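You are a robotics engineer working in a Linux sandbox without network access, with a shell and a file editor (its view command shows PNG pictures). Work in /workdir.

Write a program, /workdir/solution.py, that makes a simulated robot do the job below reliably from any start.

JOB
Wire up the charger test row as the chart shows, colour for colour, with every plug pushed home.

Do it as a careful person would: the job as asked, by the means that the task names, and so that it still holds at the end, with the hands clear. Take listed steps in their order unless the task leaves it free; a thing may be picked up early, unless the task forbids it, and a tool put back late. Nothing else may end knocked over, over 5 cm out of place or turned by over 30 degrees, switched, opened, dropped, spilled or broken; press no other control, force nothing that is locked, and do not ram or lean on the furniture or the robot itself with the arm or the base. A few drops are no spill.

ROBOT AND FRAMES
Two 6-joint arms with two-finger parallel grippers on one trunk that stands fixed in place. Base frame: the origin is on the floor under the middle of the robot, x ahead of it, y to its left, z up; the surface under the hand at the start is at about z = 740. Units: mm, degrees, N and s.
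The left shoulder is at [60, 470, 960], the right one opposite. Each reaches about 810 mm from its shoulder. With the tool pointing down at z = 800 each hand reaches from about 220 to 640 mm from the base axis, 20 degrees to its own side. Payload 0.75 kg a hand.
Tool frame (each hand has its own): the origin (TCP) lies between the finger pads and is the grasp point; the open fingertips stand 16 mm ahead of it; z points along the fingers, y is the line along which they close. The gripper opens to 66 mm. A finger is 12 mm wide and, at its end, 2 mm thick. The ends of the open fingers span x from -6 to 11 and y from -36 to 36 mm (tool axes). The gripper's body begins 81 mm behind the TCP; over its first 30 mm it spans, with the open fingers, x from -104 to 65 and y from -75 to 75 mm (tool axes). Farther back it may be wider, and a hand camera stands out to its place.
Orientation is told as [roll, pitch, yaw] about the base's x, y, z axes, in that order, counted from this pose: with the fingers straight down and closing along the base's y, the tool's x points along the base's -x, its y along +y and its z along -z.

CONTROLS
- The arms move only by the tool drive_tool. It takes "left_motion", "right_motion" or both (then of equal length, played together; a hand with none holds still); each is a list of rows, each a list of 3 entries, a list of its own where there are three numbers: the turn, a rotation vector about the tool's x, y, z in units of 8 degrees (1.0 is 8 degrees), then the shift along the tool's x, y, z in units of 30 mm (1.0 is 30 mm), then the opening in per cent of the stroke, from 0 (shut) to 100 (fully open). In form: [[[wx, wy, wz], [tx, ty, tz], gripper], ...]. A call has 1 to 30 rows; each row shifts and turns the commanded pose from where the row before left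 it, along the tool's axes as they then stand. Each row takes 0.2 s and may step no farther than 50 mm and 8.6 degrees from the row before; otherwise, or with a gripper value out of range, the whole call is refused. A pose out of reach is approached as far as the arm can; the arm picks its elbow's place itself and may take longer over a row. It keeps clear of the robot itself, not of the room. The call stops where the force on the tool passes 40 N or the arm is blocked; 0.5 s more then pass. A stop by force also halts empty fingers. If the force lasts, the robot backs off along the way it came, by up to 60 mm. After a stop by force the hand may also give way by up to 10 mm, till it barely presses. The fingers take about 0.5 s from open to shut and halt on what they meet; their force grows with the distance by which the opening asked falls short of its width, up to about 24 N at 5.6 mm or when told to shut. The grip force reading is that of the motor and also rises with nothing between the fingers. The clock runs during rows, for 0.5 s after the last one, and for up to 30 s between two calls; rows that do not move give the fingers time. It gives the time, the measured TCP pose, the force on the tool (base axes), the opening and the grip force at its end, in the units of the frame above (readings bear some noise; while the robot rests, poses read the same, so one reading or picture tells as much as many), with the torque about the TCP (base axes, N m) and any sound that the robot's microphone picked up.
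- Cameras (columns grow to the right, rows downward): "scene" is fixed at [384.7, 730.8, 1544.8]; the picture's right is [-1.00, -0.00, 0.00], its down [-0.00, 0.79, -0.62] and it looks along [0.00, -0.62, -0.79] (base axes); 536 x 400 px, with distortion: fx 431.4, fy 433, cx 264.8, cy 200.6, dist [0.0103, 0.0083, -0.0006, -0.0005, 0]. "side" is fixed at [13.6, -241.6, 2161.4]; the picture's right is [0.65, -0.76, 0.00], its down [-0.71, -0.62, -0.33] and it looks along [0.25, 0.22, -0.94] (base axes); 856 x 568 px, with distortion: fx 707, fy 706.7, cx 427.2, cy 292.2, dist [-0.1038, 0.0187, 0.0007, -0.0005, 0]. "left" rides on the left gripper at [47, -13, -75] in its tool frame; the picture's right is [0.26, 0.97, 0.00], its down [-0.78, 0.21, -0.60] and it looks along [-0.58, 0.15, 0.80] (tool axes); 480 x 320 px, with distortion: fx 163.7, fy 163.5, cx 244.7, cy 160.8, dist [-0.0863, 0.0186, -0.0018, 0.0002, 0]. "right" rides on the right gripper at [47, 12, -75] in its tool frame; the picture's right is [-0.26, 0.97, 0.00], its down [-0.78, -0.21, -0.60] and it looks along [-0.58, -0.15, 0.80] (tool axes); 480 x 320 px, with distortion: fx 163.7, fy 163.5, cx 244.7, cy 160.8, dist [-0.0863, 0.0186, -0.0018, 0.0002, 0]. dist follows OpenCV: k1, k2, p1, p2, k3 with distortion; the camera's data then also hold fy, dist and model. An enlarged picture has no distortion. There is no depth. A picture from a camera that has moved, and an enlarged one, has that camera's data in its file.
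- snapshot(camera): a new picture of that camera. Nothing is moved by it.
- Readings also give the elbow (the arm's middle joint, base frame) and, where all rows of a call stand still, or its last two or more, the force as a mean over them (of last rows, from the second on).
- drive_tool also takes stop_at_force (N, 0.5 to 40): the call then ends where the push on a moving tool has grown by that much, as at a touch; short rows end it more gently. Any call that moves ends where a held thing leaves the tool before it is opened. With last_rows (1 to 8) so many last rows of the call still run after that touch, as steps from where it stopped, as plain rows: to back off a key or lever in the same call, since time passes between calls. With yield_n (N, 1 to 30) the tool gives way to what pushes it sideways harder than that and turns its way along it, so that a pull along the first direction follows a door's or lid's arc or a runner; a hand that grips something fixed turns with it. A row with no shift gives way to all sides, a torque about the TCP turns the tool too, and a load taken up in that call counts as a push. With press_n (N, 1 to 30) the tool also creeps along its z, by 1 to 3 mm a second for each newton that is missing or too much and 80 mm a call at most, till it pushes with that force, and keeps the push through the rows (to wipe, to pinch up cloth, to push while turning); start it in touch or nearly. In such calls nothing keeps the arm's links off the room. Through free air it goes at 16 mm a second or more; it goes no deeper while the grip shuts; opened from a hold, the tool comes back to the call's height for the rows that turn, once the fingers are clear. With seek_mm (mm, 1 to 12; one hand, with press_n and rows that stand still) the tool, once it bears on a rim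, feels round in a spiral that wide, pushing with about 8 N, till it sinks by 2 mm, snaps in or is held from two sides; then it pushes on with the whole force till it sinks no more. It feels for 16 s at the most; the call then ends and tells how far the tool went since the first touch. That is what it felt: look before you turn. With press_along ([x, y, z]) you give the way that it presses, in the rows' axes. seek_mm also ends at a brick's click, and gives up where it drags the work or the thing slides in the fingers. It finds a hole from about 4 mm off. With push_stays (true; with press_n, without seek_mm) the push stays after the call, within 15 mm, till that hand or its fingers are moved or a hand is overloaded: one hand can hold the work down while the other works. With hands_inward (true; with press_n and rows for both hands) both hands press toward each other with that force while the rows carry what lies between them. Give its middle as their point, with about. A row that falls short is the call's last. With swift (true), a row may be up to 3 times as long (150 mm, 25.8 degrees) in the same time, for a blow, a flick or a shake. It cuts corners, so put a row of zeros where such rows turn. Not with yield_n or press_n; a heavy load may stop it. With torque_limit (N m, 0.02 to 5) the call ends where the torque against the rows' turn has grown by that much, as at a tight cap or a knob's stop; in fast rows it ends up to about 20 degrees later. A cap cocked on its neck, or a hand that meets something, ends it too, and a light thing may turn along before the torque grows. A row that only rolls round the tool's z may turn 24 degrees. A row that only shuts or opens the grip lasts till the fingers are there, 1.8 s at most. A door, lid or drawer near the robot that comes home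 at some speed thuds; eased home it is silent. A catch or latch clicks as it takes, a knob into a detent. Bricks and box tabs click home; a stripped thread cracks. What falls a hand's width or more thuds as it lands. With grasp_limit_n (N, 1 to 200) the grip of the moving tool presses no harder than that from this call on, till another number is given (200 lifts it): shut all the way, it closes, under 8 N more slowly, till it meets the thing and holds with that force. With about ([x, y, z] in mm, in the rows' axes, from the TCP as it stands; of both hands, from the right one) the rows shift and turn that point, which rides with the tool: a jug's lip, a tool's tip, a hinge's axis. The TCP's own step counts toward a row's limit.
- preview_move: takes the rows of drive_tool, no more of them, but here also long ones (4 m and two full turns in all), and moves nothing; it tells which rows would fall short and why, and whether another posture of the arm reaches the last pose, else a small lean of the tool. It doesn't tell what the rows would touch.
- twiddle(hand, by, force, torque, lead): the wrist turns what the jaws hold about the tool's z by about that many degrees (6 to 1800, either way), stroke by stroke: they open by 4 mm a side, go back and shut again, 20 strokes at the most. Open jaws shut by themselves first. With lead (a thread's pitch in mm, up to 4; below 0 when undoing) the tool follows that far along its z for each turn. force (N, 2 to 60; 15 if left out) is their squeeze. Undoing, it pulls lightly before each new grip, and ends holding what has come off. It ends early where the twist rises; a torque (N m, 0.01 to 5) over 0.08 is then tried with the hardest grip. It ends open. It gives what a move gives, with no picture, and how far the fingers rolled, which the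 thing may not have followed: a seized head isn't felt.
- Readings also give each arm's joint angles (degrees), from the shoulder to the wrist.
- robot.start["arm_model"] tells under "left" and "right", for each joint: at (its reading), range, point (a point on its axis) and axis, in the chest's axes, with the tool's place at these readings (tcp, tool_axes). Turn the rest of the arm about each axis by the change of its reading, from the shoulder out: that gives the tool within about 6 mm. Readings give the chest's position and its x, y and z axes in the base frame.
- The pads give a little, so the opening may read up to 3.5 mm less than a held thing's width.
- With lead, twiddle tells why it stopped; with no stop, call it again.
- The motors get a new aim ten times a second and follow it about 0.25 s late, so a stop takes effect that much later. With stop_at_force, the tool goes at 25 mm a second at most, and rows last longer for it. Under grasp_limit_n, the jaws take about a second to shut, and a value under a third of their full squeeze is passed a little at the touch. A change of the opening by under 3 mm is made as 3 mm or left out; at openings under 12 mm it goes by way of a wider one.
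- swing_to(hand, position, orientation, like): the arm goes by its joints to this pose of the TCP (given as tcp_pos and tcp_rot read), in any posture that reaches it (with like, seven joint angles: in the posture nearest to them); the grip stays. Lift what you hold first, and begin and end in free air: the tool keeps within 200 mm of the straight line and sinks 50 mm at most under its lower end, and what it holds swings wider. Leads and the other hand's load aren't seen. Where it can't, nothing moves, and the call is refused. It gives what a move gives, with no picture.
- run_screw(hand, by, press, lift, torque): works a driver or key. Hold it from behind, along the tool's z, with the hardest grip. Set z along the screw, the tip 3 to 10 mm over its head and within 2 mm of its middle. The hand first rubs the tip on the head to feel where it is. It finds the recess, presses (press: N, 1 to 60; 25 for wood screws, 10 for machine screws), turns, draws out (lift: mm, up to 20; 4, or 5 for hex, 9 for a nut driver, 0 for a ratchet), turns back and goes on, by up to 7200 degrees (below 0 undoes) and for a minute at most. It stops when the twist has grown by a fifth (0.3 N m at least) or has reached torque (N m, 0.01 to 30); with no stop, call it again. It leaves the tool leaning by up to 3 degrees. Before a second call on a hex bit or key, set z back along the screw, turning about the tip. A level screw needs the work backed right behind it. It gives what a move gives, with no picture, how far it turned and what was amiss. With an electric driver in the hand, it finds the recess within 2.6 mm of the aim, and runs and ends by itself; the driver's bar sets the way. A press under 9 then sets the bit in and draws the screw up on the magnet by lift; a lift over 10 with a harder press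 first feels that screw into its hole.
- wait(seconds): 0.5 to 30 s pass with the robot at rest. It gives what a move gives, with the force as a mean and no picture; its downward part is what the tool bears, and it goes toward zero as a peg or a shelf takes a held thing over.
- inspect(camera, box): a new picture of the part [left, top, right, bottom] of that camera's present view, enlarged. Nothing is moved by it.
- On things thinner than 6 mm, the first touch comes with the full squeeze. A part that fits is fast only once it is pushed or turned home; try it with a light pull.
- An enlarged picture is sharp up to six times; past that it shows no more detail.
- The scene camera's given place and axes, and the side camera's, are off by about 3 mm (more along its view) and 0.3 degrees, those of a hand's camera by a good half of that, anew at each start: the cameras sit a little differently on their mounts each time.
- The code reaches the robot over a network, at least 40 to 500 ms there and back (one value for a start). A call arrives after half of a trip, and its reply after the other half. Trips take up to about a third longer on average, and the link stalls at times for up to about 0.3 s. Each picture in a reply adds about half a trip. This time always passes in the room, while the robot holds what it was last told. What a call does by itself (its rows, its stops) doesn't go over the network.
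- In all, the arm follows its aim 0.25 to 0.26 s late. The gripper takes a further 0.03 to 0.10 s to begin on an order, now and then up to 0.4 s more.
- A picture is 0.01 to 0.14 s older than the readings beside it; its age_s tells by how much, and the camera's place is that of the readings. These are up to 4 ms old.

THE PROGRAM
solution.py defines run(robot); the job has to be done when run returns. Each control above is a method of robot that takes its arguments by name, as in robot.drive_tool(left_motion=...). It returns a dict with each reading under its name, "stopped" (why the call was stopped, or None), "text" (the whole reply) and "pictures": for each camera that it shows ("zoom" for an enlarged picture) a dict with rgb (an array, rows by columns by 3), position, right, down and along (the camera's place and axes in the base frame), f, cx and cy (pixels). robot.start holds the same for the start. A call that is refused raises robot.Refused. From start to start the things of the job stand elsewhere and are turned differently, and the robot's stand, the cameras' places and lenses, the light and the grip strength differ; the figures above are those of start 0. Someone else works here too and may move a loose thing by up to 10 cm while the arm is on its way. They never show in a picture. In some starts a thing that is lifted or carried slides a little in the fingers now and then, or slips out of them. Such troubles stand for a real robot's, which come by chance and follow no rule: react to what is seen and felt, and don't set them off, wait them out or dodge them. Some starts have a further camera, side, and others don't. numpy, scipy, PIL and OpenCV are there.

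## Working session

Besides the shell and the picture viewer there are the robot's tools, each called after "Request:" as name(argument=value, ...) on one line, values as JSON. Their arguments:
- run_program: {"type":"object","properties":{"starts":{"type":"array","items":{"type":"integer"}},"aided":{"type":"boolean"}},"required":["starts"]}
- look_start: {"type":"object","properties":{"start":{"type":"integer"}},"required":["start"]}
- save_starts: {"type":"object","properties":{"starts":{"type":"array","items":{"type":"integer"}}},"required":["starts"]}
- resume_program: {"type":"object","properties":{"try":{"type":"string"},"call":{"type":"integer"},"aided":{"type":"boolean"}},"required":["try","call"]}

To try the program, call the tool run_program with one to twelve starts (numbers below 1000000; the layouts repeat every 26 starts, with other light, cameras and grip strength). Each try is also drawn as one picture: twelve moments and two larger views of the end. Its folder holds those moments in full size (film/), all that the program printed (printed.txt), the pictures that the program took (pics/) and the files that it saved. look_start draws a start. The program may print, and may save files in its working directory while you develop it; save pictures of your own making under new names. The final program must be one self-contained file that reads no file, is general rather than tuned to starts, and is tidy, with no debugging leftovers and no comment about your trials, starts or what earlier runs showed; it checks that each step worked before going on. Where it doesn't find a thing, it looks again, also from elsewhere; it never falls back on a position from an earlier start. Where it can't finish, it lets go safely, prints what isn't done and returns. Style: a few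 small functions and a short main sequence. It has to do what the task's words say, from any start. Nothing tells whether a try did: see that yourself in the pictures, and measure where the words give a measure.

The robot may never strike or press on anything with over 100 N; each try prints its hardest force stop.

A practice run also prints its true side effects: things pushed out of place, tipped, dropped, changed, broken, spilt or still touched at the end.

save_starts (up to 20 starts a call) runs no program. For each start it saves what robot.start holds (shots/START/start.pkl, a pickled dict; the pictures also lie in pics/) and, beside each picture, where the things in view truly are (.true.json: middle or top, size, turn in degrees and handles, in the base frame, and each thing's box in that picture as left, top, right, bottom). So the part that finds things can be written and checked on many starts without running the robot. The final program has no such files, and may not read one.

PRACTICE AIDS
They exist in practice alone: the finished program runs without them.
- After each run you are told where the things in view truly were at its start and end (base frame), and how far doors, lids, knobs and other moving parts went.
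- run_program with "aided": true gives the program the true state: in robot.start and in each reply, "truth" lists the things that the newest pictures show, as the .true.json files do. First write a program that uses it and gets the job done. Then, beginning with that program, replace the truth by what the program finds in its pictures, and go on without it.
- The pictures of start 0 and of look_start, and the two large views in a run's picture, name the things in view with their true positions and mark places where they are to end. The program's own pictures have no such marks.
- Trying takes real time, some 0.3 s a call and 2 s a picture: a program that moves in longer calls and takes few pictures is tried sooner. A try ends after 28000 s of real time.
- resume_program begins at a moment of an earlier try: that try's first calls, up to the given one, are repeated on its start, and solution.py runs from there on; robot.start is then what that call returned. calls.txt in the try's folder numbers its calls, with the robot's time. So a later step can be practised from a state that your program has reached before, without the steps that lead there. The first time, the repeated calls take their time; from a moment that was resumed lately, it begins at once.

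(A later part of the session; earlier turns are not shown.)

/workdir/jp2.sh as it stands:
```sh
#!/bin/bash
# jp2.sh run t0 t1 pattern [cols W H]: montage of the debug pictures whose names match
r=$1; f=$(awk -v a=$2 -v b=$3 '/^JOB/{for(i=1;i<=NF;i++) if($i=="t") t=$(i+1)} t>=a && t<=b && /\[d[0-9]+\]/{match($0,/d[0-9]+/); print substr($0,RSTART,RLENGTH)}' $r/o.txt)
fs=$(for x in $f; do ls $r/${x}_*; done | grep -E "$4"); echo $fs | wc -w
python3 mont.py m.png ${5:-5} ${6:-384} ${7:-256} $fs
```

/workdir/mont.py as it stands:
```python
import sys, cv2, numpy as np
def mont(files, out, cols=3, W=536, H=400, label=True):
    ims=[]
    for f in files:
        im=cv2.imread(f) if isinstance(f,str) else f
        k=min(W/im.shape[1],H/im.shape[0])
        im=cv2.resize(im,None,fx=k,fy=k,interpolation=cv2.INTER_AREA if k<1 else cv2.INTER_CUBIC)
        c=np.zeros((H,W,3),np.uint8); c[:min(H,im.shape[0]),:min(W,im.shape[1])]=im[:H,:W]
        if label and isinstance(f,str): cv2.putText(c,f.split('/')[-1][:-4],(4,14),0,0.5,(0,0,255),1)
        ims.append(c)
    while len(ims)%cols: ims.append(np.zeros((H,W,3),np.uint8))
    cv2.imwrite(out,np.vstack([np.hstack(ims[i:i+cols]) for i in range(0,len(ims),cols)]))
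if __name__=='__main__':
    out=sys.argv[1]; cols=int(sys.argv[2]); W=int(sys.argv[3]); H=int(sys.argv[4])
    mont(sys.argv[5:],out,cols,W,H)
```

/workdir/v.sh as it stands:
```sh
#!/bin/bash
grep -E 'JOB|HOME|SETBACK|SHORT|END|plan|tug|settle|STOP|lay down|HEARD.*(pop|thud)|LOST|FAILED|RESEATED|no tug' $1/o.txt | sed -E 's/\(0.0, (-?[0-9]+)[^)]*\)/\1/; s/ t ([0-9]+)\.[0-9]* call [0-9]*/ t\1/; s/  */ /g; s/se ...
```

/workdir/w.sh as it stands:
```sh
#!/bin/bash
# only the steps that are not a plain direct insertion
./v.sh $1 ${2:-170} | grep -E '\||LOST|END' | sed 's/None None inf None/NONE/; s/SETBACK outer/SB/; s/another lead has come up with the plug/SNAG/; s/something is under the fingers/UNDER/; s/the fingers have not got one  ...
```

```bash
cd /workdir; grep END runs/027*/o.txt | cut -c1-200; for s in 4 11 12; do echo "== $s"; ./w.sh runs/027_start$s 150; done
```

```text
runs/027_start10/o.txt:END 14 {} real 1628.4320106506348
runs/027_start11/o.txt:END 13 {'white': [(0.0, -179.5, 33.9)]} real 1986.746286392212
runs/027_start12/o.txt:END 12 {'red': [(0.0, 219.5, 33.9)], 'green': [(0.0, 139.5, 33.9)]} real 2021.0546429157257
runs/027_start13/o.txt:END 14 {} real 1375.319809436798
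runs/027_start14/o.txt:END 14 {} real 1731.3650419712067
runs/027_start15/o.txt:END 14 {} real 1664.0584280490875
runs/027_start16/o.txt:END 14 {} real 1652.2386088371277
runs/027_start17/o.txt:END 14 {} real 1962.1267085075378
runs/027_start18/o.txt:END 14 {} real 1507.6392707824707
runs/027_start4/o.txt:END 12 {'yellow': [(0.0, 179.5, 33.9), (0.0, 27.0, 29.9)]} real 2052.6776123046875
runs/027_start8/o.txt:END 14 {} real 1296.111489057541
runs/027_start9/o.txt:END 14 {} real 1684.0819623470306
== 4
red 219 [-51 40 -80] ASIDE#0 t90|stg L|lay [-100 160 -60]
white -179 [-158 174 -110] ASIDE#0 t135|stg L|lay [-200 0 -60]
orange -219 [-162 29 100] ASIDE#0 t197|stg R cl 3 0|lay [-100 -160 -30]
black -99 [-45 -137 -70]#0 t256|stg R|lay [-100 -160 -90]
orange -219 [-77 -103 10] ASIDE#1 t292|stg R cl 0 4|SB SNAG
orange -219 [-76 -103 10] ASIDE#2 t332|stg R|tug [-147 -119 12] R 0 by [-0 -160 0]
black -99 [-101 -255 -70]#1 t376|ins R|SB SNAG
black -99 [-98 -254 -80]#2 t419|ins R|tug [-125 -185 -78] R 0 by [-20 77 0]|F|
black -99 [-98 -255 -70]#3 t445|ins R|tug [-131 -146 -78] R 0 by [0 100 0]
black 99 [-242 172 90]#0 t567|stg L cl 12 0|SB SNAG
black 99 [-240 172 90]#1 t616|stg L cl 13 0|tug [-236 128 -78] L 0 by [96 -25 0]
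black 99 [-131 158 60]#2 t671|stg L cl 12 0|lay [-100 80 0]
black 99 [-97 102 20]#3 t730|ins L cl 8 0|SB the plug is not as it was
black 99 [-97 104 20]#4 t744|ins L cl 7 0|tug [-147 -51 -42] R 0 by [30 -51 0]|F|
black 99 [-99 104 20]#5 t771|ins L cl 7 0|tug [-132 93 24] L 0 by [-86 -50 0]
white -27 [-123 272 60]#0 t809|stg L r 14|lay [-120 60 0]
white -179 [-209 -73 -70]#1 t1072|stg R cl 28 13|tug [-155 38 0] R 1 by [57 15 0]|SB the fingers have not got one cor
white -179 [-210 -68 -80]#2 t1112|stg R cl 27 11|tug [-144 42 6] R 1 by [60 0 0]|SB MISS
white -179 [-210 -68 -80]#3 t1156|stg R cl 27 11|tug [-107 9 -60] R 3 by [34 20 0]|SB the fingers have not got one co
green 139 [-116 366 80] ASIDE#0 t1216|stg L|lay [-160 160 -90]
yellow 179 [-228 -63 110]#0 t1402|stg R cl 34 1|SB UNDER
yellow 179 [-229 -62 110]#1 t1442|stg R cl 34 2|tug [-203 -113 -66] R 0 by [-15 -57 0]
yellow 179 [-237 -112 110]#2 t1481|stg R|lay [-100 120 30] tw -0|SB the hand is held back
yellow 179 [-113 114 60]#3 t1875|stg R cl 14 9|tug [-179 -63 -78] R 1 by [-41 -154 0]
white -179 False#4 t1922|tug [-101 -20 -36] R 3 by [28 28 0]|SB MISS
white -179 [-237 -143 -90]#5 t2060|ins R cl 16 19|settle -0|HOME
yellow 179 [-144 -66 150]#4 t2319|stg R r -23 cl 17 1|SB SNAG
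yellow 179 [-146 -67 150]#5 t2386|stg R r -21 cl 18 1|no tug|THUD|F|
yellow 27 [-132 -246 170]#0 t2429|pop, POP|stg R cl 19 4|SB the plug is not as it was
LOST blue -139 False
LOST blue 292 False
blue 292 [-179 7 90]#1 t2497|stg R|lay [-160 160 60]
blue 292 [-51 5 140]#2 t2559|STOP L the|
blue 292 [-141 88 70]#2 t2584|stg R r 87 cl 17 2|SB the plug is not as it was
blue 292 [-140 111 80]#3 t2598|stg R r -84 cl 2 0|tug [-122 147 72] L 2 by [-31 115 0]|F|
blue 292 [-258 82 130]#4 t2644|STOP L the|
blue -139 [-181 -38 -80]#1 t2661|stg R r -87 cl 14 0|SB the plug is not as it was
blue 292 [-197 -22 130]#4 t2688|stg R r 88 cl 34 8|tug [-116 165 66] L 5 by [-80 138 0]|SB the fingers have not got one co
blue 292 [-186 -231 30]#5 t2771|stg R|lay [-200 120 60]
blue -139 [-201 -20 140]#2 t2833|stg R cl 36 14|tug [-230 -75 -72] R 0 by [20 -77 0]
blue -139 [-159 5 70]#3 t2972|ins R cl 11 4|SB SNAG
blue -139 [-144 0 50]#4 t3040|stg R cl 20 32|tug [-227 -39 -48] R 0 by [-36 135 0]
blue -139 [-164 31 -20]#5 t3104|ins R cl 13 1|HOME
black 99 [-173 -14 130]#6 t3205|ins R r -44 cl 15 0|settle 23|HOME
END 12 {'yellow': [179, (0, 27, 29)]} real 2052
== 11
yellow 179 [-150 -57 90] ASIDE#0 t76|stg R cl 13 0|lay [-200 40 90]
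black -99 [-107 -248 -90] ASIDE#0 t125|stg R|lay [-100 -120 0]
yellow 179 [-201 39 90] ASIDE#1 t161|stg L cl 12 6|lay [-200 120 90]
yellow 27 [-156 -213 -70] ASIDE#0 t205|stg R|lay [-100 -100 0]
orange -219 [-35 -68 90]#0 t244|stg R r -15|lay [-140 -200 90]
white -179 [-62 33 -90]#0 t422|stg L|lay [-140 -140 -60]
white -179 [-143 -156 -80]#1 t462|ins R cl 3 11|tug [-150 -44 78] L 0 by [60 103 0]
white -179 [-140 -54 -110]#2 t507|stg L cl 2 11|tug [-122 6 72] L 0 by [42 42 0]
yellow 27 [-54 -77 -50]#1 t687|stg L cl 24 0|lay [-100 -120 -60]
yellow 179 [-236 218 90]#2 t814|stg L cl 14 0|lay [-180 180 60]
black 99 [-118 205 80]#0 t993|stg L cl 15 1|lay [-200 140 90]
white -27 [-69 294 60]#0 t1168|ins L|SB UNDER
white -27 [-70 300 70]#1 t1188|ins L|F|HOME
red 346 [-6 411 70]#0 t1249|stg L|lay [-100 400 90]
red 219 [-96 82 -90]#0 t1340|ins L|settle -0|HOME
white -179 [-140 -65 -90]#3 t1423|stg L r 20 cl 14 11|tug [-86 51 -54] L 2 by [0 60 0]|SB the fingers have not got one c
white -179 [-135 -56 -90]#4 t1462|stg L r 22 cl 15 11|lay [-120 -140 -60]
white -179 [-126 -137 -90]#5 t1505|stg R r 80|lay [-100 -160 0] tw -86
white -179 [-116 -167 -60]#6 t1559|stg R r 83|lay [-100 -200 0] tw 89
white -179 [-104 -197 -50]#7 t1606|stg R r 87|lay [-100 -160 0] tw -89
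white -179 [-88 -180 -20]#8 t1654|stg R r 67|lay [-100 -140 30] tw 89
blue -139 [-260 -237 -100]#0 t1778|NONE|tug [-245 -152 72] R 1 by [70 121 0]|STOP L the|
blue -139 [-216 -140 -110]#1 t1824|stg L|lay [-160 -20 0]
blue -139 [-155 -21 0]#2 t1865|ins R|F|F|F|F|FAILED|lay [-100 -200 -90]
blue -139 [-88 -194 -70]#3 t2007|ins R cl 0 3|SB SNAG
blue -139 [-86 -194 -60]#4 t2049|ins R cl 0 3|tug [-156 -54 -48] L 3 by [-80 138 0]
blue -139 [-153 -66 -50]#5 t2095|ins R r 8 cl 5 6|HOME
white -179 [-114 -167 -30]#9 t2237|stg R r -89|lay [-100 -200 -0] tw 89
white -179 [-112 -193 -40]#10 t2273|stg R r -90|lay [-140 -180 0] tw -89
white -179 [-145 -185 -50]#11 t2307|stg R r -89|lay [-100 -160 30] tw 89
white -179 [-102 -171 -10]#12 t2353|stg R r -84|lay [-140 -180 30] tw 89
white -179 [-103 -168 10]#13 t2400|stg R r -80|lay [-120 -140 30] tw -89
white -179 [-135 -152 0]#14 t2446|stg R r -77|lay [-100 -200 0] tw 88
white -179 [-90 -177 0]#15 t2494|stg R r -89|lay [-120 -140 -0] tw -89
white -179 [-127 -170 -30]#16 t2536|stg R r -89|lay [-100 -200 0] tw -89
white -179 [-110 -187 -20]#17 t2582|stg R r -90|lay [-200 -120 90] tw 88
white -179 [-196 -89 0]#18 t2630|stg L r 86|lay [-180 -120 -0] tw -89
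white -179 [-166 -129 10]#19 t2674|stg R r -86 cl 11 0|lay [-180 -120 60] tw 89
white -179 [-176 -120 20]#20 t2717|stg R r -85 cl 1 0|lay [-100 -200 0] tw -88
white -179 [-106 -176 0]#21 t2760|stg R r -89|lay [-120 -140 0] tw 89
white -179 [-130 -164 -20]#22 t2802|stg R r -89|lay [-180 -220 -60] tw 89
white -179 [-186 -187 -70]#23 t2852|stg R r 78 cl 10 8|tug [-105 -68 60] R 0 by [28 28 0]|SB the fingers have not got one
white -179 [-186 -187 -70]#24 t2888|stg R r 75 cl 10 8|tug [-101 -60 66] R 2 by [-15 57 0]|SB the fingers have not got 
white -179 [-186 -186 -70]#25 t2922|stg R r 87 cl 12 8|tug [-101 -62 66] R 3 by [-40 69 0]|SB the fingers have not got on
END 13 {'white': [-179]} real 1986
== 12
yellow 179 [-138 -28 90]#0 t74|stg R|lay [-160 60 30]
yellow 27 [-177 -68 -90]#0 t185|stg R cl 6 0|lay [-140 -40 -30]
yellow 27 [-144 -48 -70]#1 t228|ins L|F|HOME
orange -219 [-57 -79 90] ASIDE#0 t304|stg R|lay [-100 -160 90]
red 219 [-92 70 -90] ASIDE#0 t351|stg L|lay [-120 200 -90]
black 99 [-42 278 80]#0 t394|stg L|lay [-240 160 90]
black -99 [-81 -26 -100]#0 t438|stg R|lay [-120 -120 -60]
red 219 [-159 97 -80] ASIDE#1 t489|stg L r 15|lay [-100 220 0]
black -99 [-107 -81 -90]#1 t534|stg R|lay [-140 -120 -60]
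black 99 [-206 214 100]#1 t655|stg L r -40 cl 18 2|SB SNAG
black 99 [-206 212 100]#2 t689|stg L r -43 cl 19 0|tug [-102 30 -72] L 10 by [-15 -57 0]
black 99 [-178 170 100]#3 t736|stg L r 8 cl 17 14|tug [-105 -84 -30] R 3 by [30 -51 0]|SB the fingers have not got one co
black 99 [-178 155 -90]#4 t790|ins L cl 10 0|HOME
red 219 [-108 154 -100]#2 t900|stg L r -11 cl 34 41|tug [-83 230 66] L 3 by [-50 86 0]|SB MISS
red 219 [-108 157 -100]#3 t936|stg L r -9 cl 31 40|tug [-72 257 78] L 3 by [-70 70 0]|SB MISS
red 219 [-110 155 -100]#4 t972|stg L r -10 cl 28 40|tug [-80 231 66] L 4 by [-50 86 0]|SB MISS
red 219 [-110 159 -100]#5 t1009|stg L r -10 cl 30 41|SB the fingers are empty
orange -219 [-100 -144 50]#1 t1260|ins R|settle -0|HOME
white -179 [-174 132 -90]#0 t1345|stg L cl 15 4|SB SNAG
white -179 [-170 125 -90]#1 t1403|stg L r -22 cl 13 0|tug [-161 240 -90] L 0 by [-41 154 0]
white -179 [-186 276 -70]#2 t1445|stg L|lay [-240 -120 -60] tw -2|SB the hand is held back
white -179 [-239 -125 -60]#3 t1509|ins R|settle 1|F|F|F|F|HOME
white -27 [-248 23 120]#0 t1699|ins R|settle -0|F||lay [-120 -20 0]
white -27 [-123 -6 40]#1 t1843|ins R|settle -0|HOME
green 139 [-188 231 90]#0 t1938|ins L|settle -0|HOME
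green -292 [-189 -408 -90]#0 t2044|ins R|settle 1|HOME
red 219 False#6 t2189|tug [-96 212 66] L 6 by [-15 57 0]|SB MISS
red 219 False#7 t2252|tug [-78 263 72] L 5 by [-50 86 0]|SB MISS
red 219 [-103 157 -130]#8 t2325|ins L cl 21 19|SB UNDER
red 219 False#9 t2401|tug [-104 204 72] L 2 by [-15 57 0]
red 219 [-99 137 -130]#10 t2447|ins L cl 25 42|SB UNDER
red 219 False#11 t2470|tug [-122 185 -78] L 3 by [0 80 0]|F|
red 219 False#12 t2551|STOP L the|
red 219 False#13 t2561|tug [-123 215 -24] L 3 by [0 80 0]|SB MISS
red 219 [-62 131 -60]#14 t2583|stg L r -37 cl 34 17|SB UNDER
red 219 [-61 131 -70]#15 t2605|stg L r -5 cl 3 15|STOP L the|
red 219 [-46 148 -30]#16 t2637|stg L r -5 cl 9 0|SB the fingers are empty
red 219 [-42 155 -20]#17 t2674|NONE cl 22 13|tug [-122 227 66] L 1 by [-50 86 0]|POP|POP
LOST red 346 -3
LOST blue 292 False
LOST green 139 -2
LOST black 99 -2
LOST yellow 27 -4
LOST black -99 -1
LOST blue -139 False
black -99 [-14 -96 -9]#3 t2744|ins R cl 9 0|F|F|F|F|F|RESEATED
yellow 27 [-17 28 -1]#2 t2776|ins L r -15|F|F|F|F|F|F|F|RESEATED
black 99 [-15 101 -3]#5 t2814|ins L r -6 cl 9 0|F|F|F|F|F|F|F|RESEATED
green 139 [-15 140 -2]#1 t2847|stg L cl 20 0|F|F|F|F|F|F|F|RESEATED
red 346 [-16 345 1]#1 t2880|ins L r 5 cl 3 0|F|F|F|F|F|RESEATED
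blue -139 [-31 -118 -40]#1 t2926|NONE cl 2 0|tug [-113 50 -54] L 3 by [-138 80 0]|POP
LOST green 139 False
LOST green -292 -3
green -292 [-16 -289 -4]#1 t2981|stg R r 9|F|RESEATED
blue -139 [-116 0 -10]#2 t3012|ins R|settle 0|HOME
blue 292 [-45 376 40]#1 t3106|NONE|tug [-95 326 42] L 0 by [-80 0 0]|F|
blue 292 [-47 375 40]#2 t3130|NONE cl 0 2|tug [-114 309 30] L 0 by [-86 -50 0]
blue 292 [-120 328 40]#3 t3175|ins L|settle 0|HOME
END 12 {'red': [219], 'green': [(0, 139, 33)]} real 2021
```

```bash
cd /workdir && sed -i 's/s\/the fingers have not got one cord\/MISS\//s\/the fingers have not.*\/MISS\//' w.sh; for s in 8 9 10 13 14 15 16 17 18; do echo "== $s"; ./w.sh runs/027_start$s 160 | grep -vE 'ins [LR]( cl [0-9]* [0-9])?\|settle -?[0-9]\|HOME$' | sed -E 's/ t[0-9]+\|/|/; s/(F\|)+/F|/'; done
```

```text
== 8
yellow 179 [-150 -78 90]#0|stg R cl 10 0|lay [-140 140 60]
yellow 179 [-141 141 70]#1|stg L cl 11 0|lay [-180 120 0]
yellow 27 [-195 -55 -90]#0|stg R cl 14 0|lay [-100 0 -30]
white -179 [-174 167 -110]#0|stg L|lay [-180 -0 -60]
white -27 [-185 65 90]#0|stg R cl 12 0|lay [-100 0 0]
white -27 [-99 8 30]#1|ins R|F|HOME
orange -346 [-117 -380 -100]#0|stg R r 87|lay [-120 -360 -60] tw -89
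orange -346 [-159 -366 -110]#1|stg R r 89|lay [-100 -240 -0] tw -89
orange -346 [-164 -360 -90]#2|stg R r 88|lay [-100 -240 -0] tw -88
orange -346 [-130 -277 -40]#3|stg R r -89|lay [-100 -240 -0] tw -89
orange -346 [-150 -311 -50]#4|stg R r -89|lay [-100 -240 -0] tw -89
orange -346 [-158 -327 -60]#5|stg R r 87|lay [-100 -240 -0] tw -89
orange -346 [-154 -331 -60]#6|stg R r -89|lay [-100 -240 0] tw -89
orange -346 [-128 -278 -30]#7|stg R r 87|lay [-100 -220 -0] tw -89
black 99 [-125 245 80] ASIDE#0|stg L|lay [-140 200 60]
black 99 [-141 205 80]#1|ins L r 6|HOME
orange -346 [-156 -307 -50]#8|stg R r 89|lay [-120 -200 30] tw -89
orange -346 [-118 -225 0]#9|stg R r -73 cl 2 3|lay [-200 -220 0] tw 89
orange -346 [-194 -230 -10]#10|stg R r -79|lay [-200 -260 -30] tw 89
orange -346 [-195 -266 -30]#11|stg R r -88|lay [-220 -200 0] tw 89
orange -346 [-207 -203 -20]#12|stg R r -68|lay [-100 -200 0] tw 87
orange -346 [-118 -199 30]#13|stg R r -60|lay [-100 -320 -30] tw 89
orange -346 [-96 -305 10]#14|ins R r -50|settle 18|SETBACK out of reach|lay [-100 -320 60] tw 18
orange -346 [-99 -318 30]#15|ins R r -30|HOME
END 14 {} real 1296
== 9
white -179 [-159 14 -100]#0|stg L|lay [-220 -200 -60]
white -27 [-158 100 60]#0|ins L cl 2 4|SB SNAG
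white -27 [-157 103 60]#1|ins L|tug [-225 -90 -90] L 3 by [-15 -57 0]|SB the hand is held back
white -27 [-169 47 60]#2|ins L cl 5 4|tug [-210 -33 54] L 1 by [-50 -86 0]
white -179 [-224 -351 -50]#1|stg R|lay [-200 -280 0]
white -27 [-211 -38 70]#3|ins L r 18 cl 0 4|settle -22|F|HOME
red 219 [-79 113 -90]#0|ins L|F|HOME
yellow 179 [-183 -80 100] ASIDE#0|stg R cl 28 3|SB SNAG
yellow 179 [-181 -75 100] ASIDE#1|stg R cl 22 4|tug [-164 -146 -90] R 1 by [-70 -121 0]
yellow 27 [-90 -461 -60] ASIDE#0|stg R|lay [-140 0 60]
orange -219 [-108 -95 90]#0|stg R cl 7 0|lay [-100 -220 0] tw 2|POP
LOST white -27 False
orange -219 [-122 -179 50]#1|stg R cl 14 0|SB SNAG
orange -219 [-111 -174 40]#2|stg R cl 13 3|tug [-150 -215 54] R 1 by [20 -77 0]
white -27 [-61 -32 40]#4|ins L|F|HOME
green 139 [-228 257 100]#0|ins L|F|
blue 292 [-182 465 90]#0|ins L cl 0 2|F|
blue -139 [-264 -151 -100]#0|stg L|lay [-220 -200 -60]
yellow 179 [-111 -14 120]#2|stg L|lay [-100 180 90]
black -99 [-118 -150 -70]#0|stg L cl 15 9|tug [-143 35 -78] L 0 by [-70 121 0]|POP
LOST green 139 -1
LOST green -292 False
green 139 [-14 141 -2]#2|stg L cl 11 0|F|RESEATED
green -292 [-42 -243 -50]#1|NONE r -8 cl 0 1|tug [-80 -200 -60] R 2 by [-96 25 0]|SB MISS
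green -292 [-54 -254 -60]#2|stg R r 29|lay [-100 -280 -60]
black -99 [-140 -30 -60]#1|stg L cl 22 21|tug [-203 207 84] L 0 by [-50 86 0]
black -99 [-167 54 -70]#2|stg L cl 13 0|THUD|SB the fingers are empty
black -99 [-132 44 -50]#3|stg L cl 11 0|tug [-165 87 -60] L 0 by [-70 70 0]|POP
LOST green 139 False
LOST green -292 -2
green -292 [-15 -290 -3]#4|stg R r -6|F|RESEATED
black -99 [-208 106 -50]#4|ins L|F|HOME
END 14 {} real 1684
== 10
orange -219 [-90 -18 80]#0|ins R|F||lay [-100 -220 0]
green 139 [-101 287 80] ASIDE#0|stg L|lay [-120 160 0]
black 99 [-146 242 90] ASIDE#0|stg L|lay [-120 120 0]
red 346 [-47 388 90]#0|stg L|lay [-100 360 90]
green 139 [-105 159 20]#1|stg L cl 9 2|lay [-100 100 0]
green 139 [-93 107 -10]#2|stg L cl 16 1|SB UNDER
green 139 [-95 107 -10]#3|stg L r 9 cl 18 5|tug [-143 -101 66] L 0 by [-42 -42 0]
green -292 [-198 -393 -90]#0|stg R r -6|lay [-140 -340 -30]
green -292 [-139 -364 -50]#1|ins R r -7|HOME
green 139 [-86 125 0]#4|stg L cl 16 1|SB UNDER
green 139 [-87 126 0]#5|ins L cl 3 0|tug [-221 60 -78] L 5 by [80 -138 0]
green 139 [-102 100 90]#6|ins L cl 1 0|SB UNDER
black 99 [-85 82 60]#1|ins L cl 5 0|settle -1|SETBACK the plug has shifted in the fingers|lay [-100 160 30]
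white -179 [-171 90 -80]#0|stg L cl 14 17|tug [-183 147 -78] L 0 by [0 60 0]
white -179 [-167 146 -80]#1|stg L|lay [-140 -120 -60]
black 99 [-69 -179 -70] ASIDE#2|stg R|lay [-100 0 60]
white -27 [-198 62 100]#0|stg L cl 10 7|tug [-177 -11 -78] L 0 by [50 -86 0]
white -27 [-137 -15 60]#1|ins L|F|HOME
blue 292 [-221 366 90]#0|ins L cl 0 2|F|
blue -139 [-243 -255 -90]#0|NONE cl 11 0|tug [-186 30 84] L 0 by [36 135 0]
blue -139 [-231 -114 -110]#1|stg L cl 14 19|tug [-192 -3 66] L 0 by [60 103 0]
blue -139 [-180 -35 -100]#2|stg L cl 10 7|lay [-100 -120 0]
blue -139 [-99 -125 -10]#3|ins R|SB SNAG
blue -139 [-99 -129 -20]#4|ins R|tug [-161 -108 -30] L 0 by [-51 30 0]
green 139 [-30 80 10]#7|stg L cl 1 0|tug [-144 62 6] L 0 by [-96 25 0]
green 139 [-133 72 -10]#8|ins L r 5 cl 0 1|HOME
yellow 179 [-159 20 60]#0|stg L cl 13 0|SB SNAG
yellow 179 [-158 18 70]#1|stg L cl 15 0|tug [-197 -72 60] L 0 by [-20 -77 0]
yellow 179 [-175 -51 70]#2|stg L r 5 cl 31 32|tug [-194 -113 72] L 0 by [-30 -51 0]
yellow 179 [-205 -101 70]#3|stg R|lay [-120 -0 60]
yellow 179 [-120 -2 70]#4|ins L r 15 cl 12 2|HOME
END 14 {} real 1628
== 13
white -179 [-150 71 -70]#0|stg L|lay [-160 -0 -60]
yellow 179 [-173 -72 90]#0|stg R|lay [-240 120 60]
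black -99 [-104 -263 -90] ASIDE#0|stg R|lay [-120 -200 -90]
orange -219 [-38 -41 80]#0|stg R|lay [-160 -160 90] tw -13
orange -346 [-37 -320 -110]#0|stg R|lay [-100 -340 -90]
orange -346 [-95 -375 140]#1|stg R r 75|lay [-100 -320 60] tw -89
orange -346 [-102 -332 80]#2|ins R r 27 cl 4 0|settle 3|HOME
orange -219 [-157 -237 -170]#1|stg R|lay [-160 -160 90]
white -27 [-200 67 110]#0|stg R cl 5 13|tug [-161 -36 -78] R 0 by [84 -84 0]
white -27 [-156 -24 130]#1|ins R cl 6 24|tug [-93 -86 -72] R 0 by [-0 -140 0]
white -27 [-110 -132 80]#2|stg R cl 10 0|lay [-140 -180 90]
white -27 [-158 -164 100]#3|ins R|F|HOME
yellow 27 [-120 -109 -90]#0|stg R r -9 cl 12 0|lay [-160 -20 -90]
yellow 27 [-159 -26 -70]#1|ins L|SB the hand is held back
blue -139 [-237 -159 -150]#0|stg R cl 0 2|lay [-160 -40 90]
green -292 [-240 -395 -100]#0|ins R|F|SETBACK the plug has shifted in the fingers|lay [-100 -340 -30]
black 99 [-107 171 90]#0|stg L cl 6 17|tug [-114 -101 66] R 0 by [-80 -138 0]
black 99 [-116 29 80]#1|ins R|SB SNAG
black 99 [-117 30 70]#2|ins R|tug [-141 -32 66] R 0 by [-121 70 0]
black 99 [-162 27 0]#3|ins L r 12 cl 10 18|tug [-231 14 66] R 0 by [-30 -51 0]
black -99 [-102 -199 -30]#1|stg R cl 12 7|tug [-149 -144 -78] R 0 by [-15 57 0]
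END 14 {} real 1375
== 14
black 99 [-138 256 90] ASIDE#0|stg L cl 7 0|lay [-100 60 -30]
white -179 [-168 53 -90] ASIDE#0|stg L|SB SNAG
white -179 [-168 51 -90] ASIDE#1|stg L|lay [-180 -160 -60]
red 219 [-86 117 -60]#0|ins L|SB SNAG
red 219 [-86 116 -60]#1|ins L|tug [-117 171 -66] L 0 by [-40 69 0]
red 219 [-131 180 -60]#2|ins L cl 1 1|SB SNAG
red 219 [-134 174 -50]#3|ins L|tug [-174 237 -78] L 0 by [0 120 0]
red 219 [-200 267 -80]#4|stg L cl 27 1|SB UNDER
yellow 179 [-162 -80 100]#0|stg R cl 20 0|lay [-200 -0 60]
orange -219 [-51 -5 80]#0|stg L|lay [-200 -160 30]
orange -219 [-214 -150 110]#1|stg R cl 7 3|lay [-120 -200 30]
yellow 27 [-189 -51 -90]#0|ins L|F|HOME
white -179 [-161 -86 -100]#2|stg L|lay [-160 -140 -30]
black 99 [-150 319 70]#1|ins L|settle -0|F|FAILED|lay d
black -99 [-115 -105 -30]#0|stg L cl 10 17|tug [-180 -65 -48] L 0 by [-51 30 0]
black -99 [-180 -88 -50]#1|stg L|lay [-160 -140 -30]
black -99 [-159 -144 -50]#2|ins R|F||lay [-100 -80 30] tw -0|F|
black -99 False#3|tug [-149 26 -84] L 0 by [51 -30 0]
black -99 False#4|tug [-135 -32 -72] L 0 by [-56 -56 0]|F|
black -99 False#5|tug [-140 54 72] L 0 by [40 69 0]
black -99 [-15 -113 -10]#6|NONE r 26 cl 1 0
green 139 [-215 250 90]#0|stg L cl 19 1|lay [-100 200 30]
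LOST black -99 -4
black -99 [-17 -98 -2]#7|ins R r 25|RESEATED|F|
LOST black -99 -4
black -99 [-17 -101 2]#8|ins R r 11 cl 12 0|SB the plug is not as it was
black -99 False#9|tug [-26 398 -72] L 5 by [0 0 0]|SB MISS
black -99 False#10|tug [-179 102 -72] L 10 by [0 0 0]|SB MISS
black -99 [-11 -94 100]#11|NONE r 11|tug [-111 -18 -90] L 2 by [-121 70 0]|POP
black -99 [-102 -50 -20]#12|stg L r 30 cl 4 1|lay [-220 -120 0]
black -99 [-220 -120 -40]#13|ins R r 14|settle 0|F|HOME
LOST white -27 -1
white -27 [-14 -25 -4]#1|ins L|F|RESEATED
END 14 {} real 1731
== 15
black -99 [-108 -258 -100] ASIDE#0|stg R|lay [-100 -200 -90]
orange -219 [-27 -6 90]#0|NONE r -14|tug [-47 -119 72] R 1 by [-41 -154 0]
white -179 [-152 3 -70] ASIDE#0|stg L|lay [-140 -20 -60]
white -179 [-142 -17 -60] ASIDE#1|stg L|lay [-120 0 0]
white -179 [-110 -3 -10] ASIDE#2|stg R|lay [-140 -340 -60]
yellow 179 [-137 -83 80] ASIDE#0|stg R|lay [-120 120 60]
black 99 [-22 190 70]#0|NONE r -18|tug [-68 71 54] R 0 by [-80 -138 0]
yellow 179 [-118 127 70]#1|stg L cl 12 8|tug [-156 -65 -84] R 0 by [60 -103 0]
yellow 179 [-122 30 100]#2|stg R|lay [-120 160 60]
yellow 27 [-164 -95 -100]#0|stg R cl 22 9|tug [-122 59 84] R 0 by [0 40 0]
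yellow 27 [-168 -62 -110]#1|stg L cl 9 18|tug [-138 21 66] R 2 by [56 56 0]
yellow 27 [-122 -3 -120]#2|stg L r 16 cl 16 22|SB the fingers are empty
yellow 27 False#3|tug [-134 27 78] R 4 by [-69 40 0]|SB the hand is held back|POP
yellow 27 [-136 -13 -50]#4|ins R cl 13 0|HOME
LOST black -99 -3
LOST black 99 False
black -99 [-16 -98 -3]#2|stg R cl 12 0|F|RESEATED
white -27 [-107 63 80]#0|stg R cl 16 7|tug [-111 14 -90] R 1 by [-0 -160 0]|POP
LOST black -99 False
black -99 [-150 -156 -50]#3|ins R cl 4 0|settle -1|F|FAILED|lay [-120 -20 30]
blue 292 [-267 452 90]#0|stg L|lay [-180 380 30]
blue -139 [-252 -185 -90]#0|NONE cl 7 4|tug [-252 -57 -90] R 1 by [50 86 0]
blue -139 [-224 -98 -100]#1|stg L|lay [-120 0 0]
END 14 {} real 1664
== 16
yellow 179 [-140 -60 90] ASIDE#0|stg R cl 7 3|SB SNAG
white -179 [-162 78 -100]#0|stg L|lay [-160 0 -90]
yellow 179 [-141 -55 90] ASIDE#1|stg R cl 4 0|tug [-134 -179 -90] R 1 by [-70 -121 0]
green 139 [-47 269 80]#0|stg L cl 2 0|lay [-100 200 60]
red 219 [-54 136 -50]#0|stg L cl 4 0|THUD|STOP L the|
red 219 [-69 120 -50]#1|stg L cl 5 14|tug [-114 200 -84] L 0 by [-50 86 0]
orange -219 [-87 43 80] ASIDE#0|stg R|lay [-100 -220 -60]
yellow 179 [-191 -172 90]#2|stg R cl 30 6|SB SNAG
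yellow 179 [-189 -162 90]#3|stg R r -20 cl 24 4|tug [-188 -284 -90] R 1 by [41 -154 0]
yellow 27 [32 -548 -20]#0|ins R|F|HOME
yellow 179 [-206 -222 -100]#4|stg R cl 14 0|lay [-100 160 30]
yellow 179 [-108 111 10]#5|ins L r -43 cl 5 0|settle 0|HOME
black 99 [-146 75 40]#0|stg R cl 9 0|lay [-100 40 0]
black 99 [-102 45 10]#1|ins R r -5|HOME
orange -219 [-71 -191 -50]#1|stg R cl 12 23|tug [-140 -111 -36] R 0 by [-51 30 0]
orange -346 [-126 -259 -60]#0|stg R cl 13 10|tug [-168 -92 -42] R 2 by [15 57 0]
orange -346 [-135 -224 -70]#1|stg R cl 12 12|tug [-162 -39 -48] R 0 by [-60 103 0]|POP
LOST green -292 -2
LOST green 139 False
green -292 [-15 -290 -3]#1|stg R r -7 cl 11 0|F|RESEATED
green 139 [-77 121 10]#2|stg L cl 33 18|tug [-122 113 12] L 0 by [-60 0 0]
orange -219 [-132 -11 -30] ASIDE#2|stg R cl 2 9|tug [-179 15 -30] R 0 by [-36 135 0]|POP
LOST green -292 False
blue 292 [-251 259 90]#0|stg L|lay [-160 240 30]
green -292 [-34 -158 0]#2|NONE|tug [-78 -149 -30] R 0 by [-70 -70 0]|POP
LOST white -179 False
green -292 [-102 -231 -10]#3|ins R r -8|HOME
white -179 [-192 -257 -90]#2|stg R cl 19 0|SB UNDER
white -179 [-192 -258 -90]#3|stg R cl 15 0|tug [-147 -105 60] R 1 by [51 30 0]
white -179 [-171 -228 -80]#4|ins R|F|
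white -179 [-173 -233 -80]#5|ins R|settle 0|lay [-100 -160 0]
blue -139 [-215 -246 -90]#0|stg R cl 0 2|lay [-180 -200 -90]
orange -346 [-164 -12 -60]#2|stg R cl 21 4|lay [-160 -220 -60]
orange -219 [-127 -93 70]#3|ins R cl 1 7|tug [-137 -152 84] R 0 by [-36 -135 0]|SB MISS
orange -219 [-122 -100 80]#4|ins R r -8 cl 8 6|HOME
END 14 {} real 1652
== 17
yellow 179 [-153 -35 90] ASIDE#0|stg R cl 9 0|lay [-120 120 30]
orange -346 [-27 -429 -90]#0|stg R r -5|lay [-100 -400 -90]
orange -219 [-26 -82 70]#0|NONE|tug [-56 -156 54] R 0 by [-70 -121 0]
white -179 [-156 153 -100]#0|stg L cl 3 0|lay [-180 -20 -60]
white -27 [-185 83 110]#0|stg R cl 16 25|tug [-117 -80 -54] R 0 by [30 -51 0]
white -27 [-159 35 100]#1|stg R cl 11 20|tug [-144 -38 -90] R 1 by [-50 -86 0]
white -27 [-180 -35 70]#2|ins R cl 2 0|SETBACK the plug has shifted in the fingers|lay [-120 20 30]
white -27 [-101 21 30]#3|ins R r 44|settle -1|F|FAILED|lay [-120 40 30]
black 99 [-35 211 80] ASIDE#0|stg L|lay [-100 200 60]
black 99 [-94 210 80] ASIDE#1|stg L|lay [-100 80 0]
red 346 [-9 21 90]#0|NONE r -11|tug [-48 -96 42] R 0 by [-40 -69 0]
red 346 [-156 -32 90]#1|stg R cl 11 5|lay [-220 180 60]
red 219 [-76 -23 -20]#0|stg R|lay [-180 160 60]
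white -27 [-118 6 40]#4|stg R cl 24 14|no tug|lay [-180 -100 -90]
yellow 179 [-114 -57 -20]#1|stg R|lay [-120 120 30]
yellow 27 [-219 -55 -110]#0|ins L cl 1 9|tug [-203 0 66] R 0 by [15 57 0]
yellow 27 [-209 -8 -90]#1|stg L cl 8 13|tug [-207 56 78] L 0 by [113 113 0]
yellow 27 [-115 103 -50]#2|ins L cl 7 0|settle -1|lay [-160 200 30]
yellow 27 [-164 173 -30]#3|ins L r 24|settle -1|HOME
black 99 [-74 102 -90]#2|stg L r -39|lay [-140 40 -90] tw 37
black 99 [-108 53 -110]#3|stg R r -42 cl 13 3|lay [-140 40 -90]
black -99 [-107 -92 -60]#0|stg R cl 7 0|lay [-180 -140 -60]
black 99 [-107 22 -80]#4|ins L r 33 cl 12 0|SB SNAG
black 99 [-107 14 -90]#5|ins L r 37 cl 10 0|tug [-149 38 -60] R 0 by [-51 30 0]|SB the hand is held back
black 99 [-95 34 -70]#6|stg L cl 22 22|tug [-132 5 -54] R 0 by [-57 15 0]|SB the hand is held back|POP
LOST black -99 False
LOST yellow 27 -2
yellow 27 [-15 27 -2]#4|ins R r -13|F|RESEATED
black -99 [-116 -68 -10]#2|stg R cl 11 0|lay [-200 -100 -60]
green -292 [-129 -258 -90]#0|stg R cl 14 18|tug [-131 -191 -90] R 0 by [-42 42 0]
blue -139 [-218 -252 -90]#0|ins R|POP|F|HOME
LOST blue -139 -2
blue -139 [-15 -139 -0]#1|ins R cl 2 0|RESEATED
black 99 [-116 21 -90]#7|ins L r 37 cl 0 3|tug [-162 98 36] L 0 by [-84 -84 0]
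END 14 {} real 1962
== 18
black 99 [-129 295 90] ASIDE#0|stg L|lay [-100 160 0]
white -179 [-183 2 -90] ASIDE#0|stg L cl 8 9|tug [-177 95 72] L 0 by [31 115 0]
black 99 [-58 225 -20] ASIDE#1|stg L cl 1 0|lay [-100 200 -30]
black 99 [-67 227 -10] ASIDE#2|stg L|lay [-100 180 -30]
red 346 [-59 311 100]#0|stg L|lay [-100 340 90]
white -179 [-193 114 -100] ASIDE#1|stg L cl 21 8|tug [-179 195 60] L 0 by [0 140 0]
white -27 [-93 579 60] ASIDE#0|stg L|lay [-120 -20 -30]
yellow 179 [-141 -80 110]#0|stg R cl 8 0|lay [-160 120 30]
white -179 [-111 -40 -60]#2|ins R cl 6 4|settle 0|SETBACK the plug has shifted in the fingers|lay [-100 -180 0]
blue -139 [-129 -335 -80] ASIDE#0|stg R|lay [-100 -200 0]
yellow 27 [-102 -105 -80]#0|stg R r -23 cl 7 4|lay [-100 40 30]
yellow 27 False#1|tug [-98 21 78] L 0 by [-30 51 0]
yellow 27 [-135 71 90]#2|ins L r 20|settle -0|HOME
orange -219 [-117 -79 90] ASIDE#0|stg R|lay [-100 -160 60]
green -292 [-203 -275 -80]#0|stg R|lay [-100 -200 0]
green 139 [-222 258 90]#0|stg L cl 37 0|lay [-120 160 0]
blue -139 [-117 -277 -70]#1|stg R cl 13 5|SB SNAG
blue -139 [-119 -274 -70]#2|stg R cl 12 2|tug [-146 -35 66] R 0 by [-20 77 0]
blue -139 [-122 -215 -80]#3|stg R r 12 cl 15 8|tug [-140 -117 -84] R 1 by [31 115 0]
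black -99 [-117 69 -60]#0|stg L|lay [-140 0 -30]
black -99 [-140 -11 -40]#1|ins R|SB SNAG
black -99 [-143 -14 -50]#2|ins R|tug [-194 168 -90] L 2 by [-70 70 0]
black -99 [-155 73 -40]#3|stg L cl 1 16|tug [-213 125 -54] L 0 by [-31 115 0]
black -99 [-223 149 -30]#4|stg L|lay [-140 0 0]
black -99 [-136 -7 -30]#5|ins R|SB SNAG
black -99 [-137 -9 -30]#6|ins R|tug [-203 36 -60] L 0 by [-50 86 0]
black -99 [-204 57 -30]#7|stg L cl 8 0|lay [-140 -0 -30]
black 99 [-123 280 30]#3|ins L cl 3 17|tug [-161 260 30] L 0 by [-51 -30 0]
LOST white -179 -2
white -179 [-15 -177 -10]#4|NONE r 5
LOST white -179 -1
white -179 [-14 -176 -10]#5|stg R|RESEATED
END 14 {} real 1507
```

```bash
cd /workdir && ./jp2.sh runs/027_start11 1460 2500 'laid_white' 4 480 320
```

```text
12
```

View /workdir/m.png

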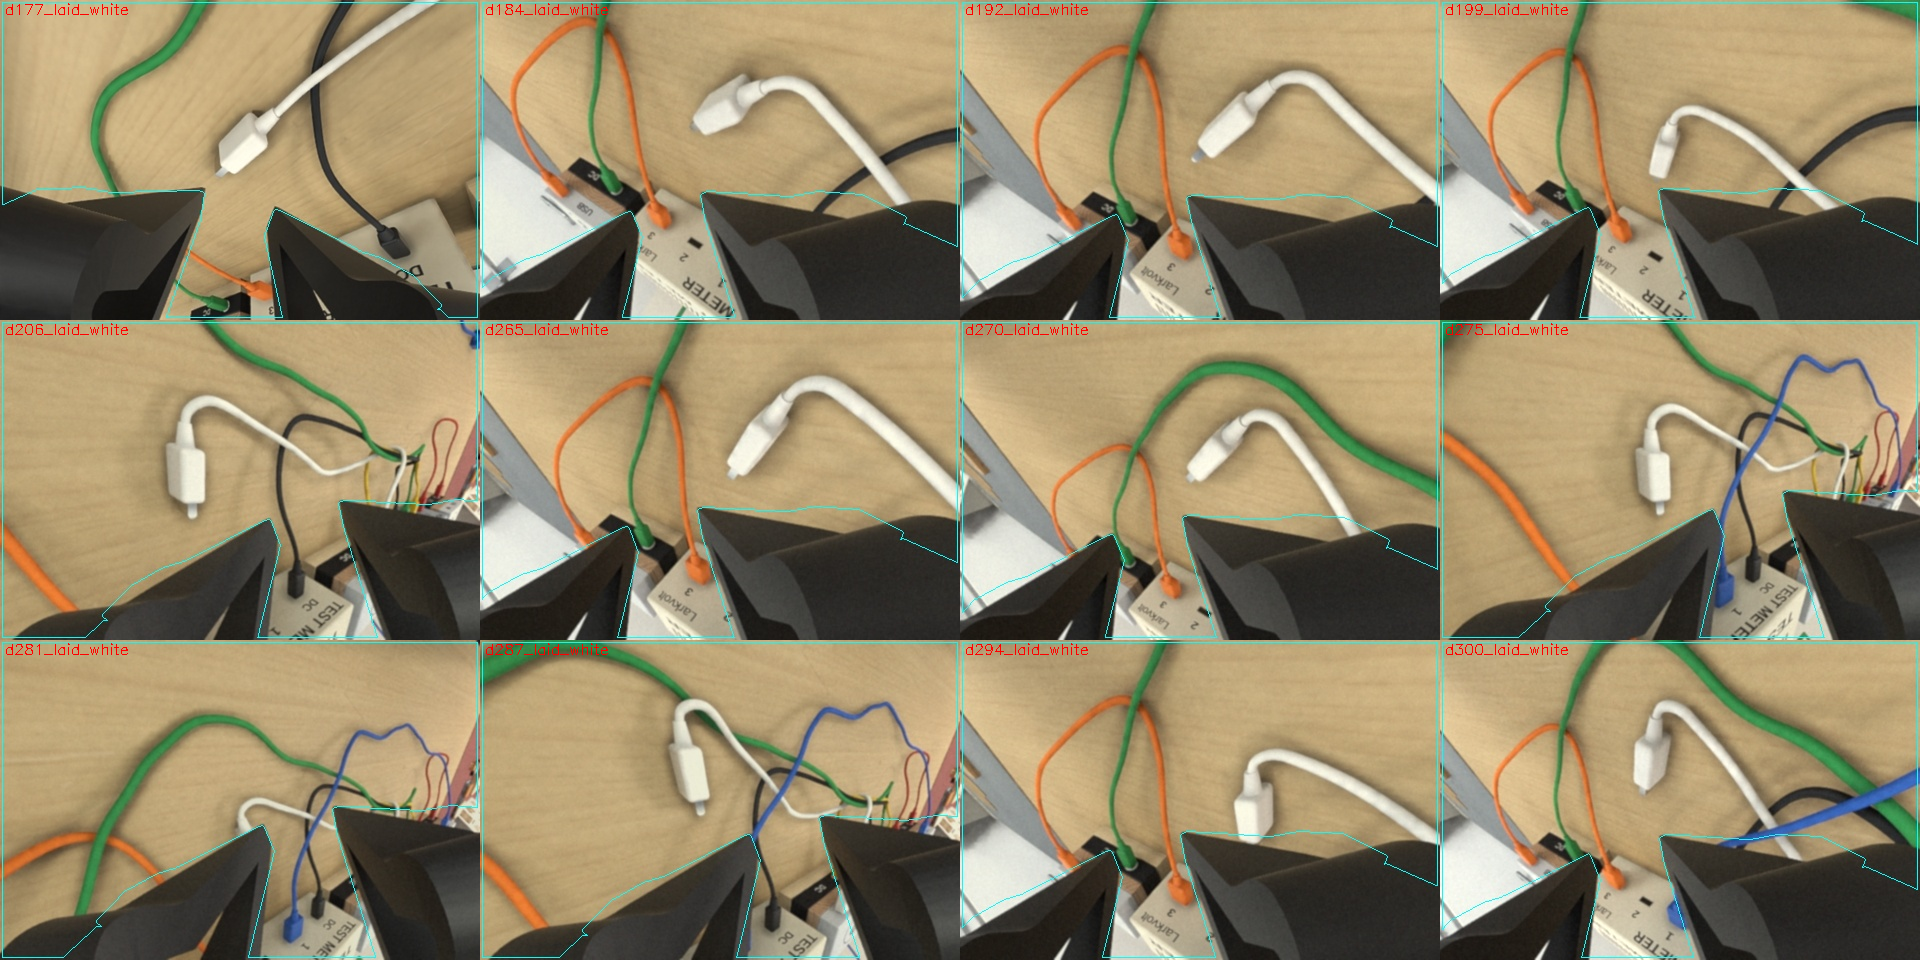

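```bash
cd /workdir && cat res.py; echo ----; cat x1.py; grep JOB runs/027_start11/o.txt | grep 'white (0.0, -179' | sed -n '6,12p' | cut -c1-150;  grep JOB runs/027_start8/o.txt | grep 'orange (0.0, -346' | sed -n '1,4p' | cut -c1-150
```

```text
def run(robot):
    record(robot)
    robot.start['pictures']={c:robot.snapshot(camera=c)['pictures'][c] for c in ('scene','left','right')}
    cell=Cell(robot,ROW0)
    for arm in cell.arms:
        arm.mount=inverse(arm.read)@View(robot.start['pictures'][arm.side]).told
        arm.grip=max(30.,arm.opening); arm.set_grip(arm.grip)
    calibrate(cell)
    cell.wired={s for c in LEADS for s in CHART[c]}
    check_row(cell)
    experiment(cell)
    log('END', len(cell.wired)); final_pictures(robot, cell); rec_save()
----
ROW0=pose([531,-28,740],euler(0,0,-6))
def experiment(cell):
    survey(cell,'white'); showmap(cell)
    for _ in range(7):
        jobs=loose_ends(cell,'white')
        if not jobs or cell.heard('pop'): break
        attempt(cell,work_on,jobs[0])
JOB white (0.0, -179.5, 33.9) [-126.8 -137.8    6. ] [  0.   0. -90.]  try 5 t 1505.3 call 1021
JOB white (0.0, -179.5, 33.9) [-116.2 -167.2    6. ] [  0.   0. -60.]  try 6 t 1559.9 call 1050
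JOB white (0.0, -179.5, 33.9) [-104.2 -197.2    6. ] [  0.   0. -50.]  try 7 t 1606.8 call 1079
JOB white (0.0, -179.5, 33.9) [ -88.8 -180.8    6. ] [  0.   0. -20.]  try 8 t 1654.2 call 1109
JOB white (0.0, -179.5, 33.9) [-114.8 -167.2    6. ] [  0.   0. -30.]  try 9 t 2237.1 call 1498
JOB white (0.0, -179.5, 33.9) [-112.8 -193.2    6. ] [  0.   0. -40.]  try 10 t 2273.5 call 1522
JOB white (0.0, -179.5, 33.9) [-145.8 -185.8    6. ] [  0.   0. -50.]  try 11 t 2307.9 call 1546
JOB orange (0.0, -346.0, 68.0) [-117.8 -380.8    6. ] [   0.    0. -100.]  try 0 t 782.1 call 500
JOB orange (0.0, -346.0, 68.0) [-159.8 -366.8    6. ] [   0.    0. -110.]  try 1 t 824.4 call 528
JOB orange (0.0, -346.0, 68.0) [-164.2 -360.8    6. ] [  0.   0. -90.]  try 2 t 866.9 call 555
JOB orange (0.0, -346.0, 68.0) [-130.8 -277.2    6. ] [  0.   0. -40.]  try 3 t 909.0 call 581
```

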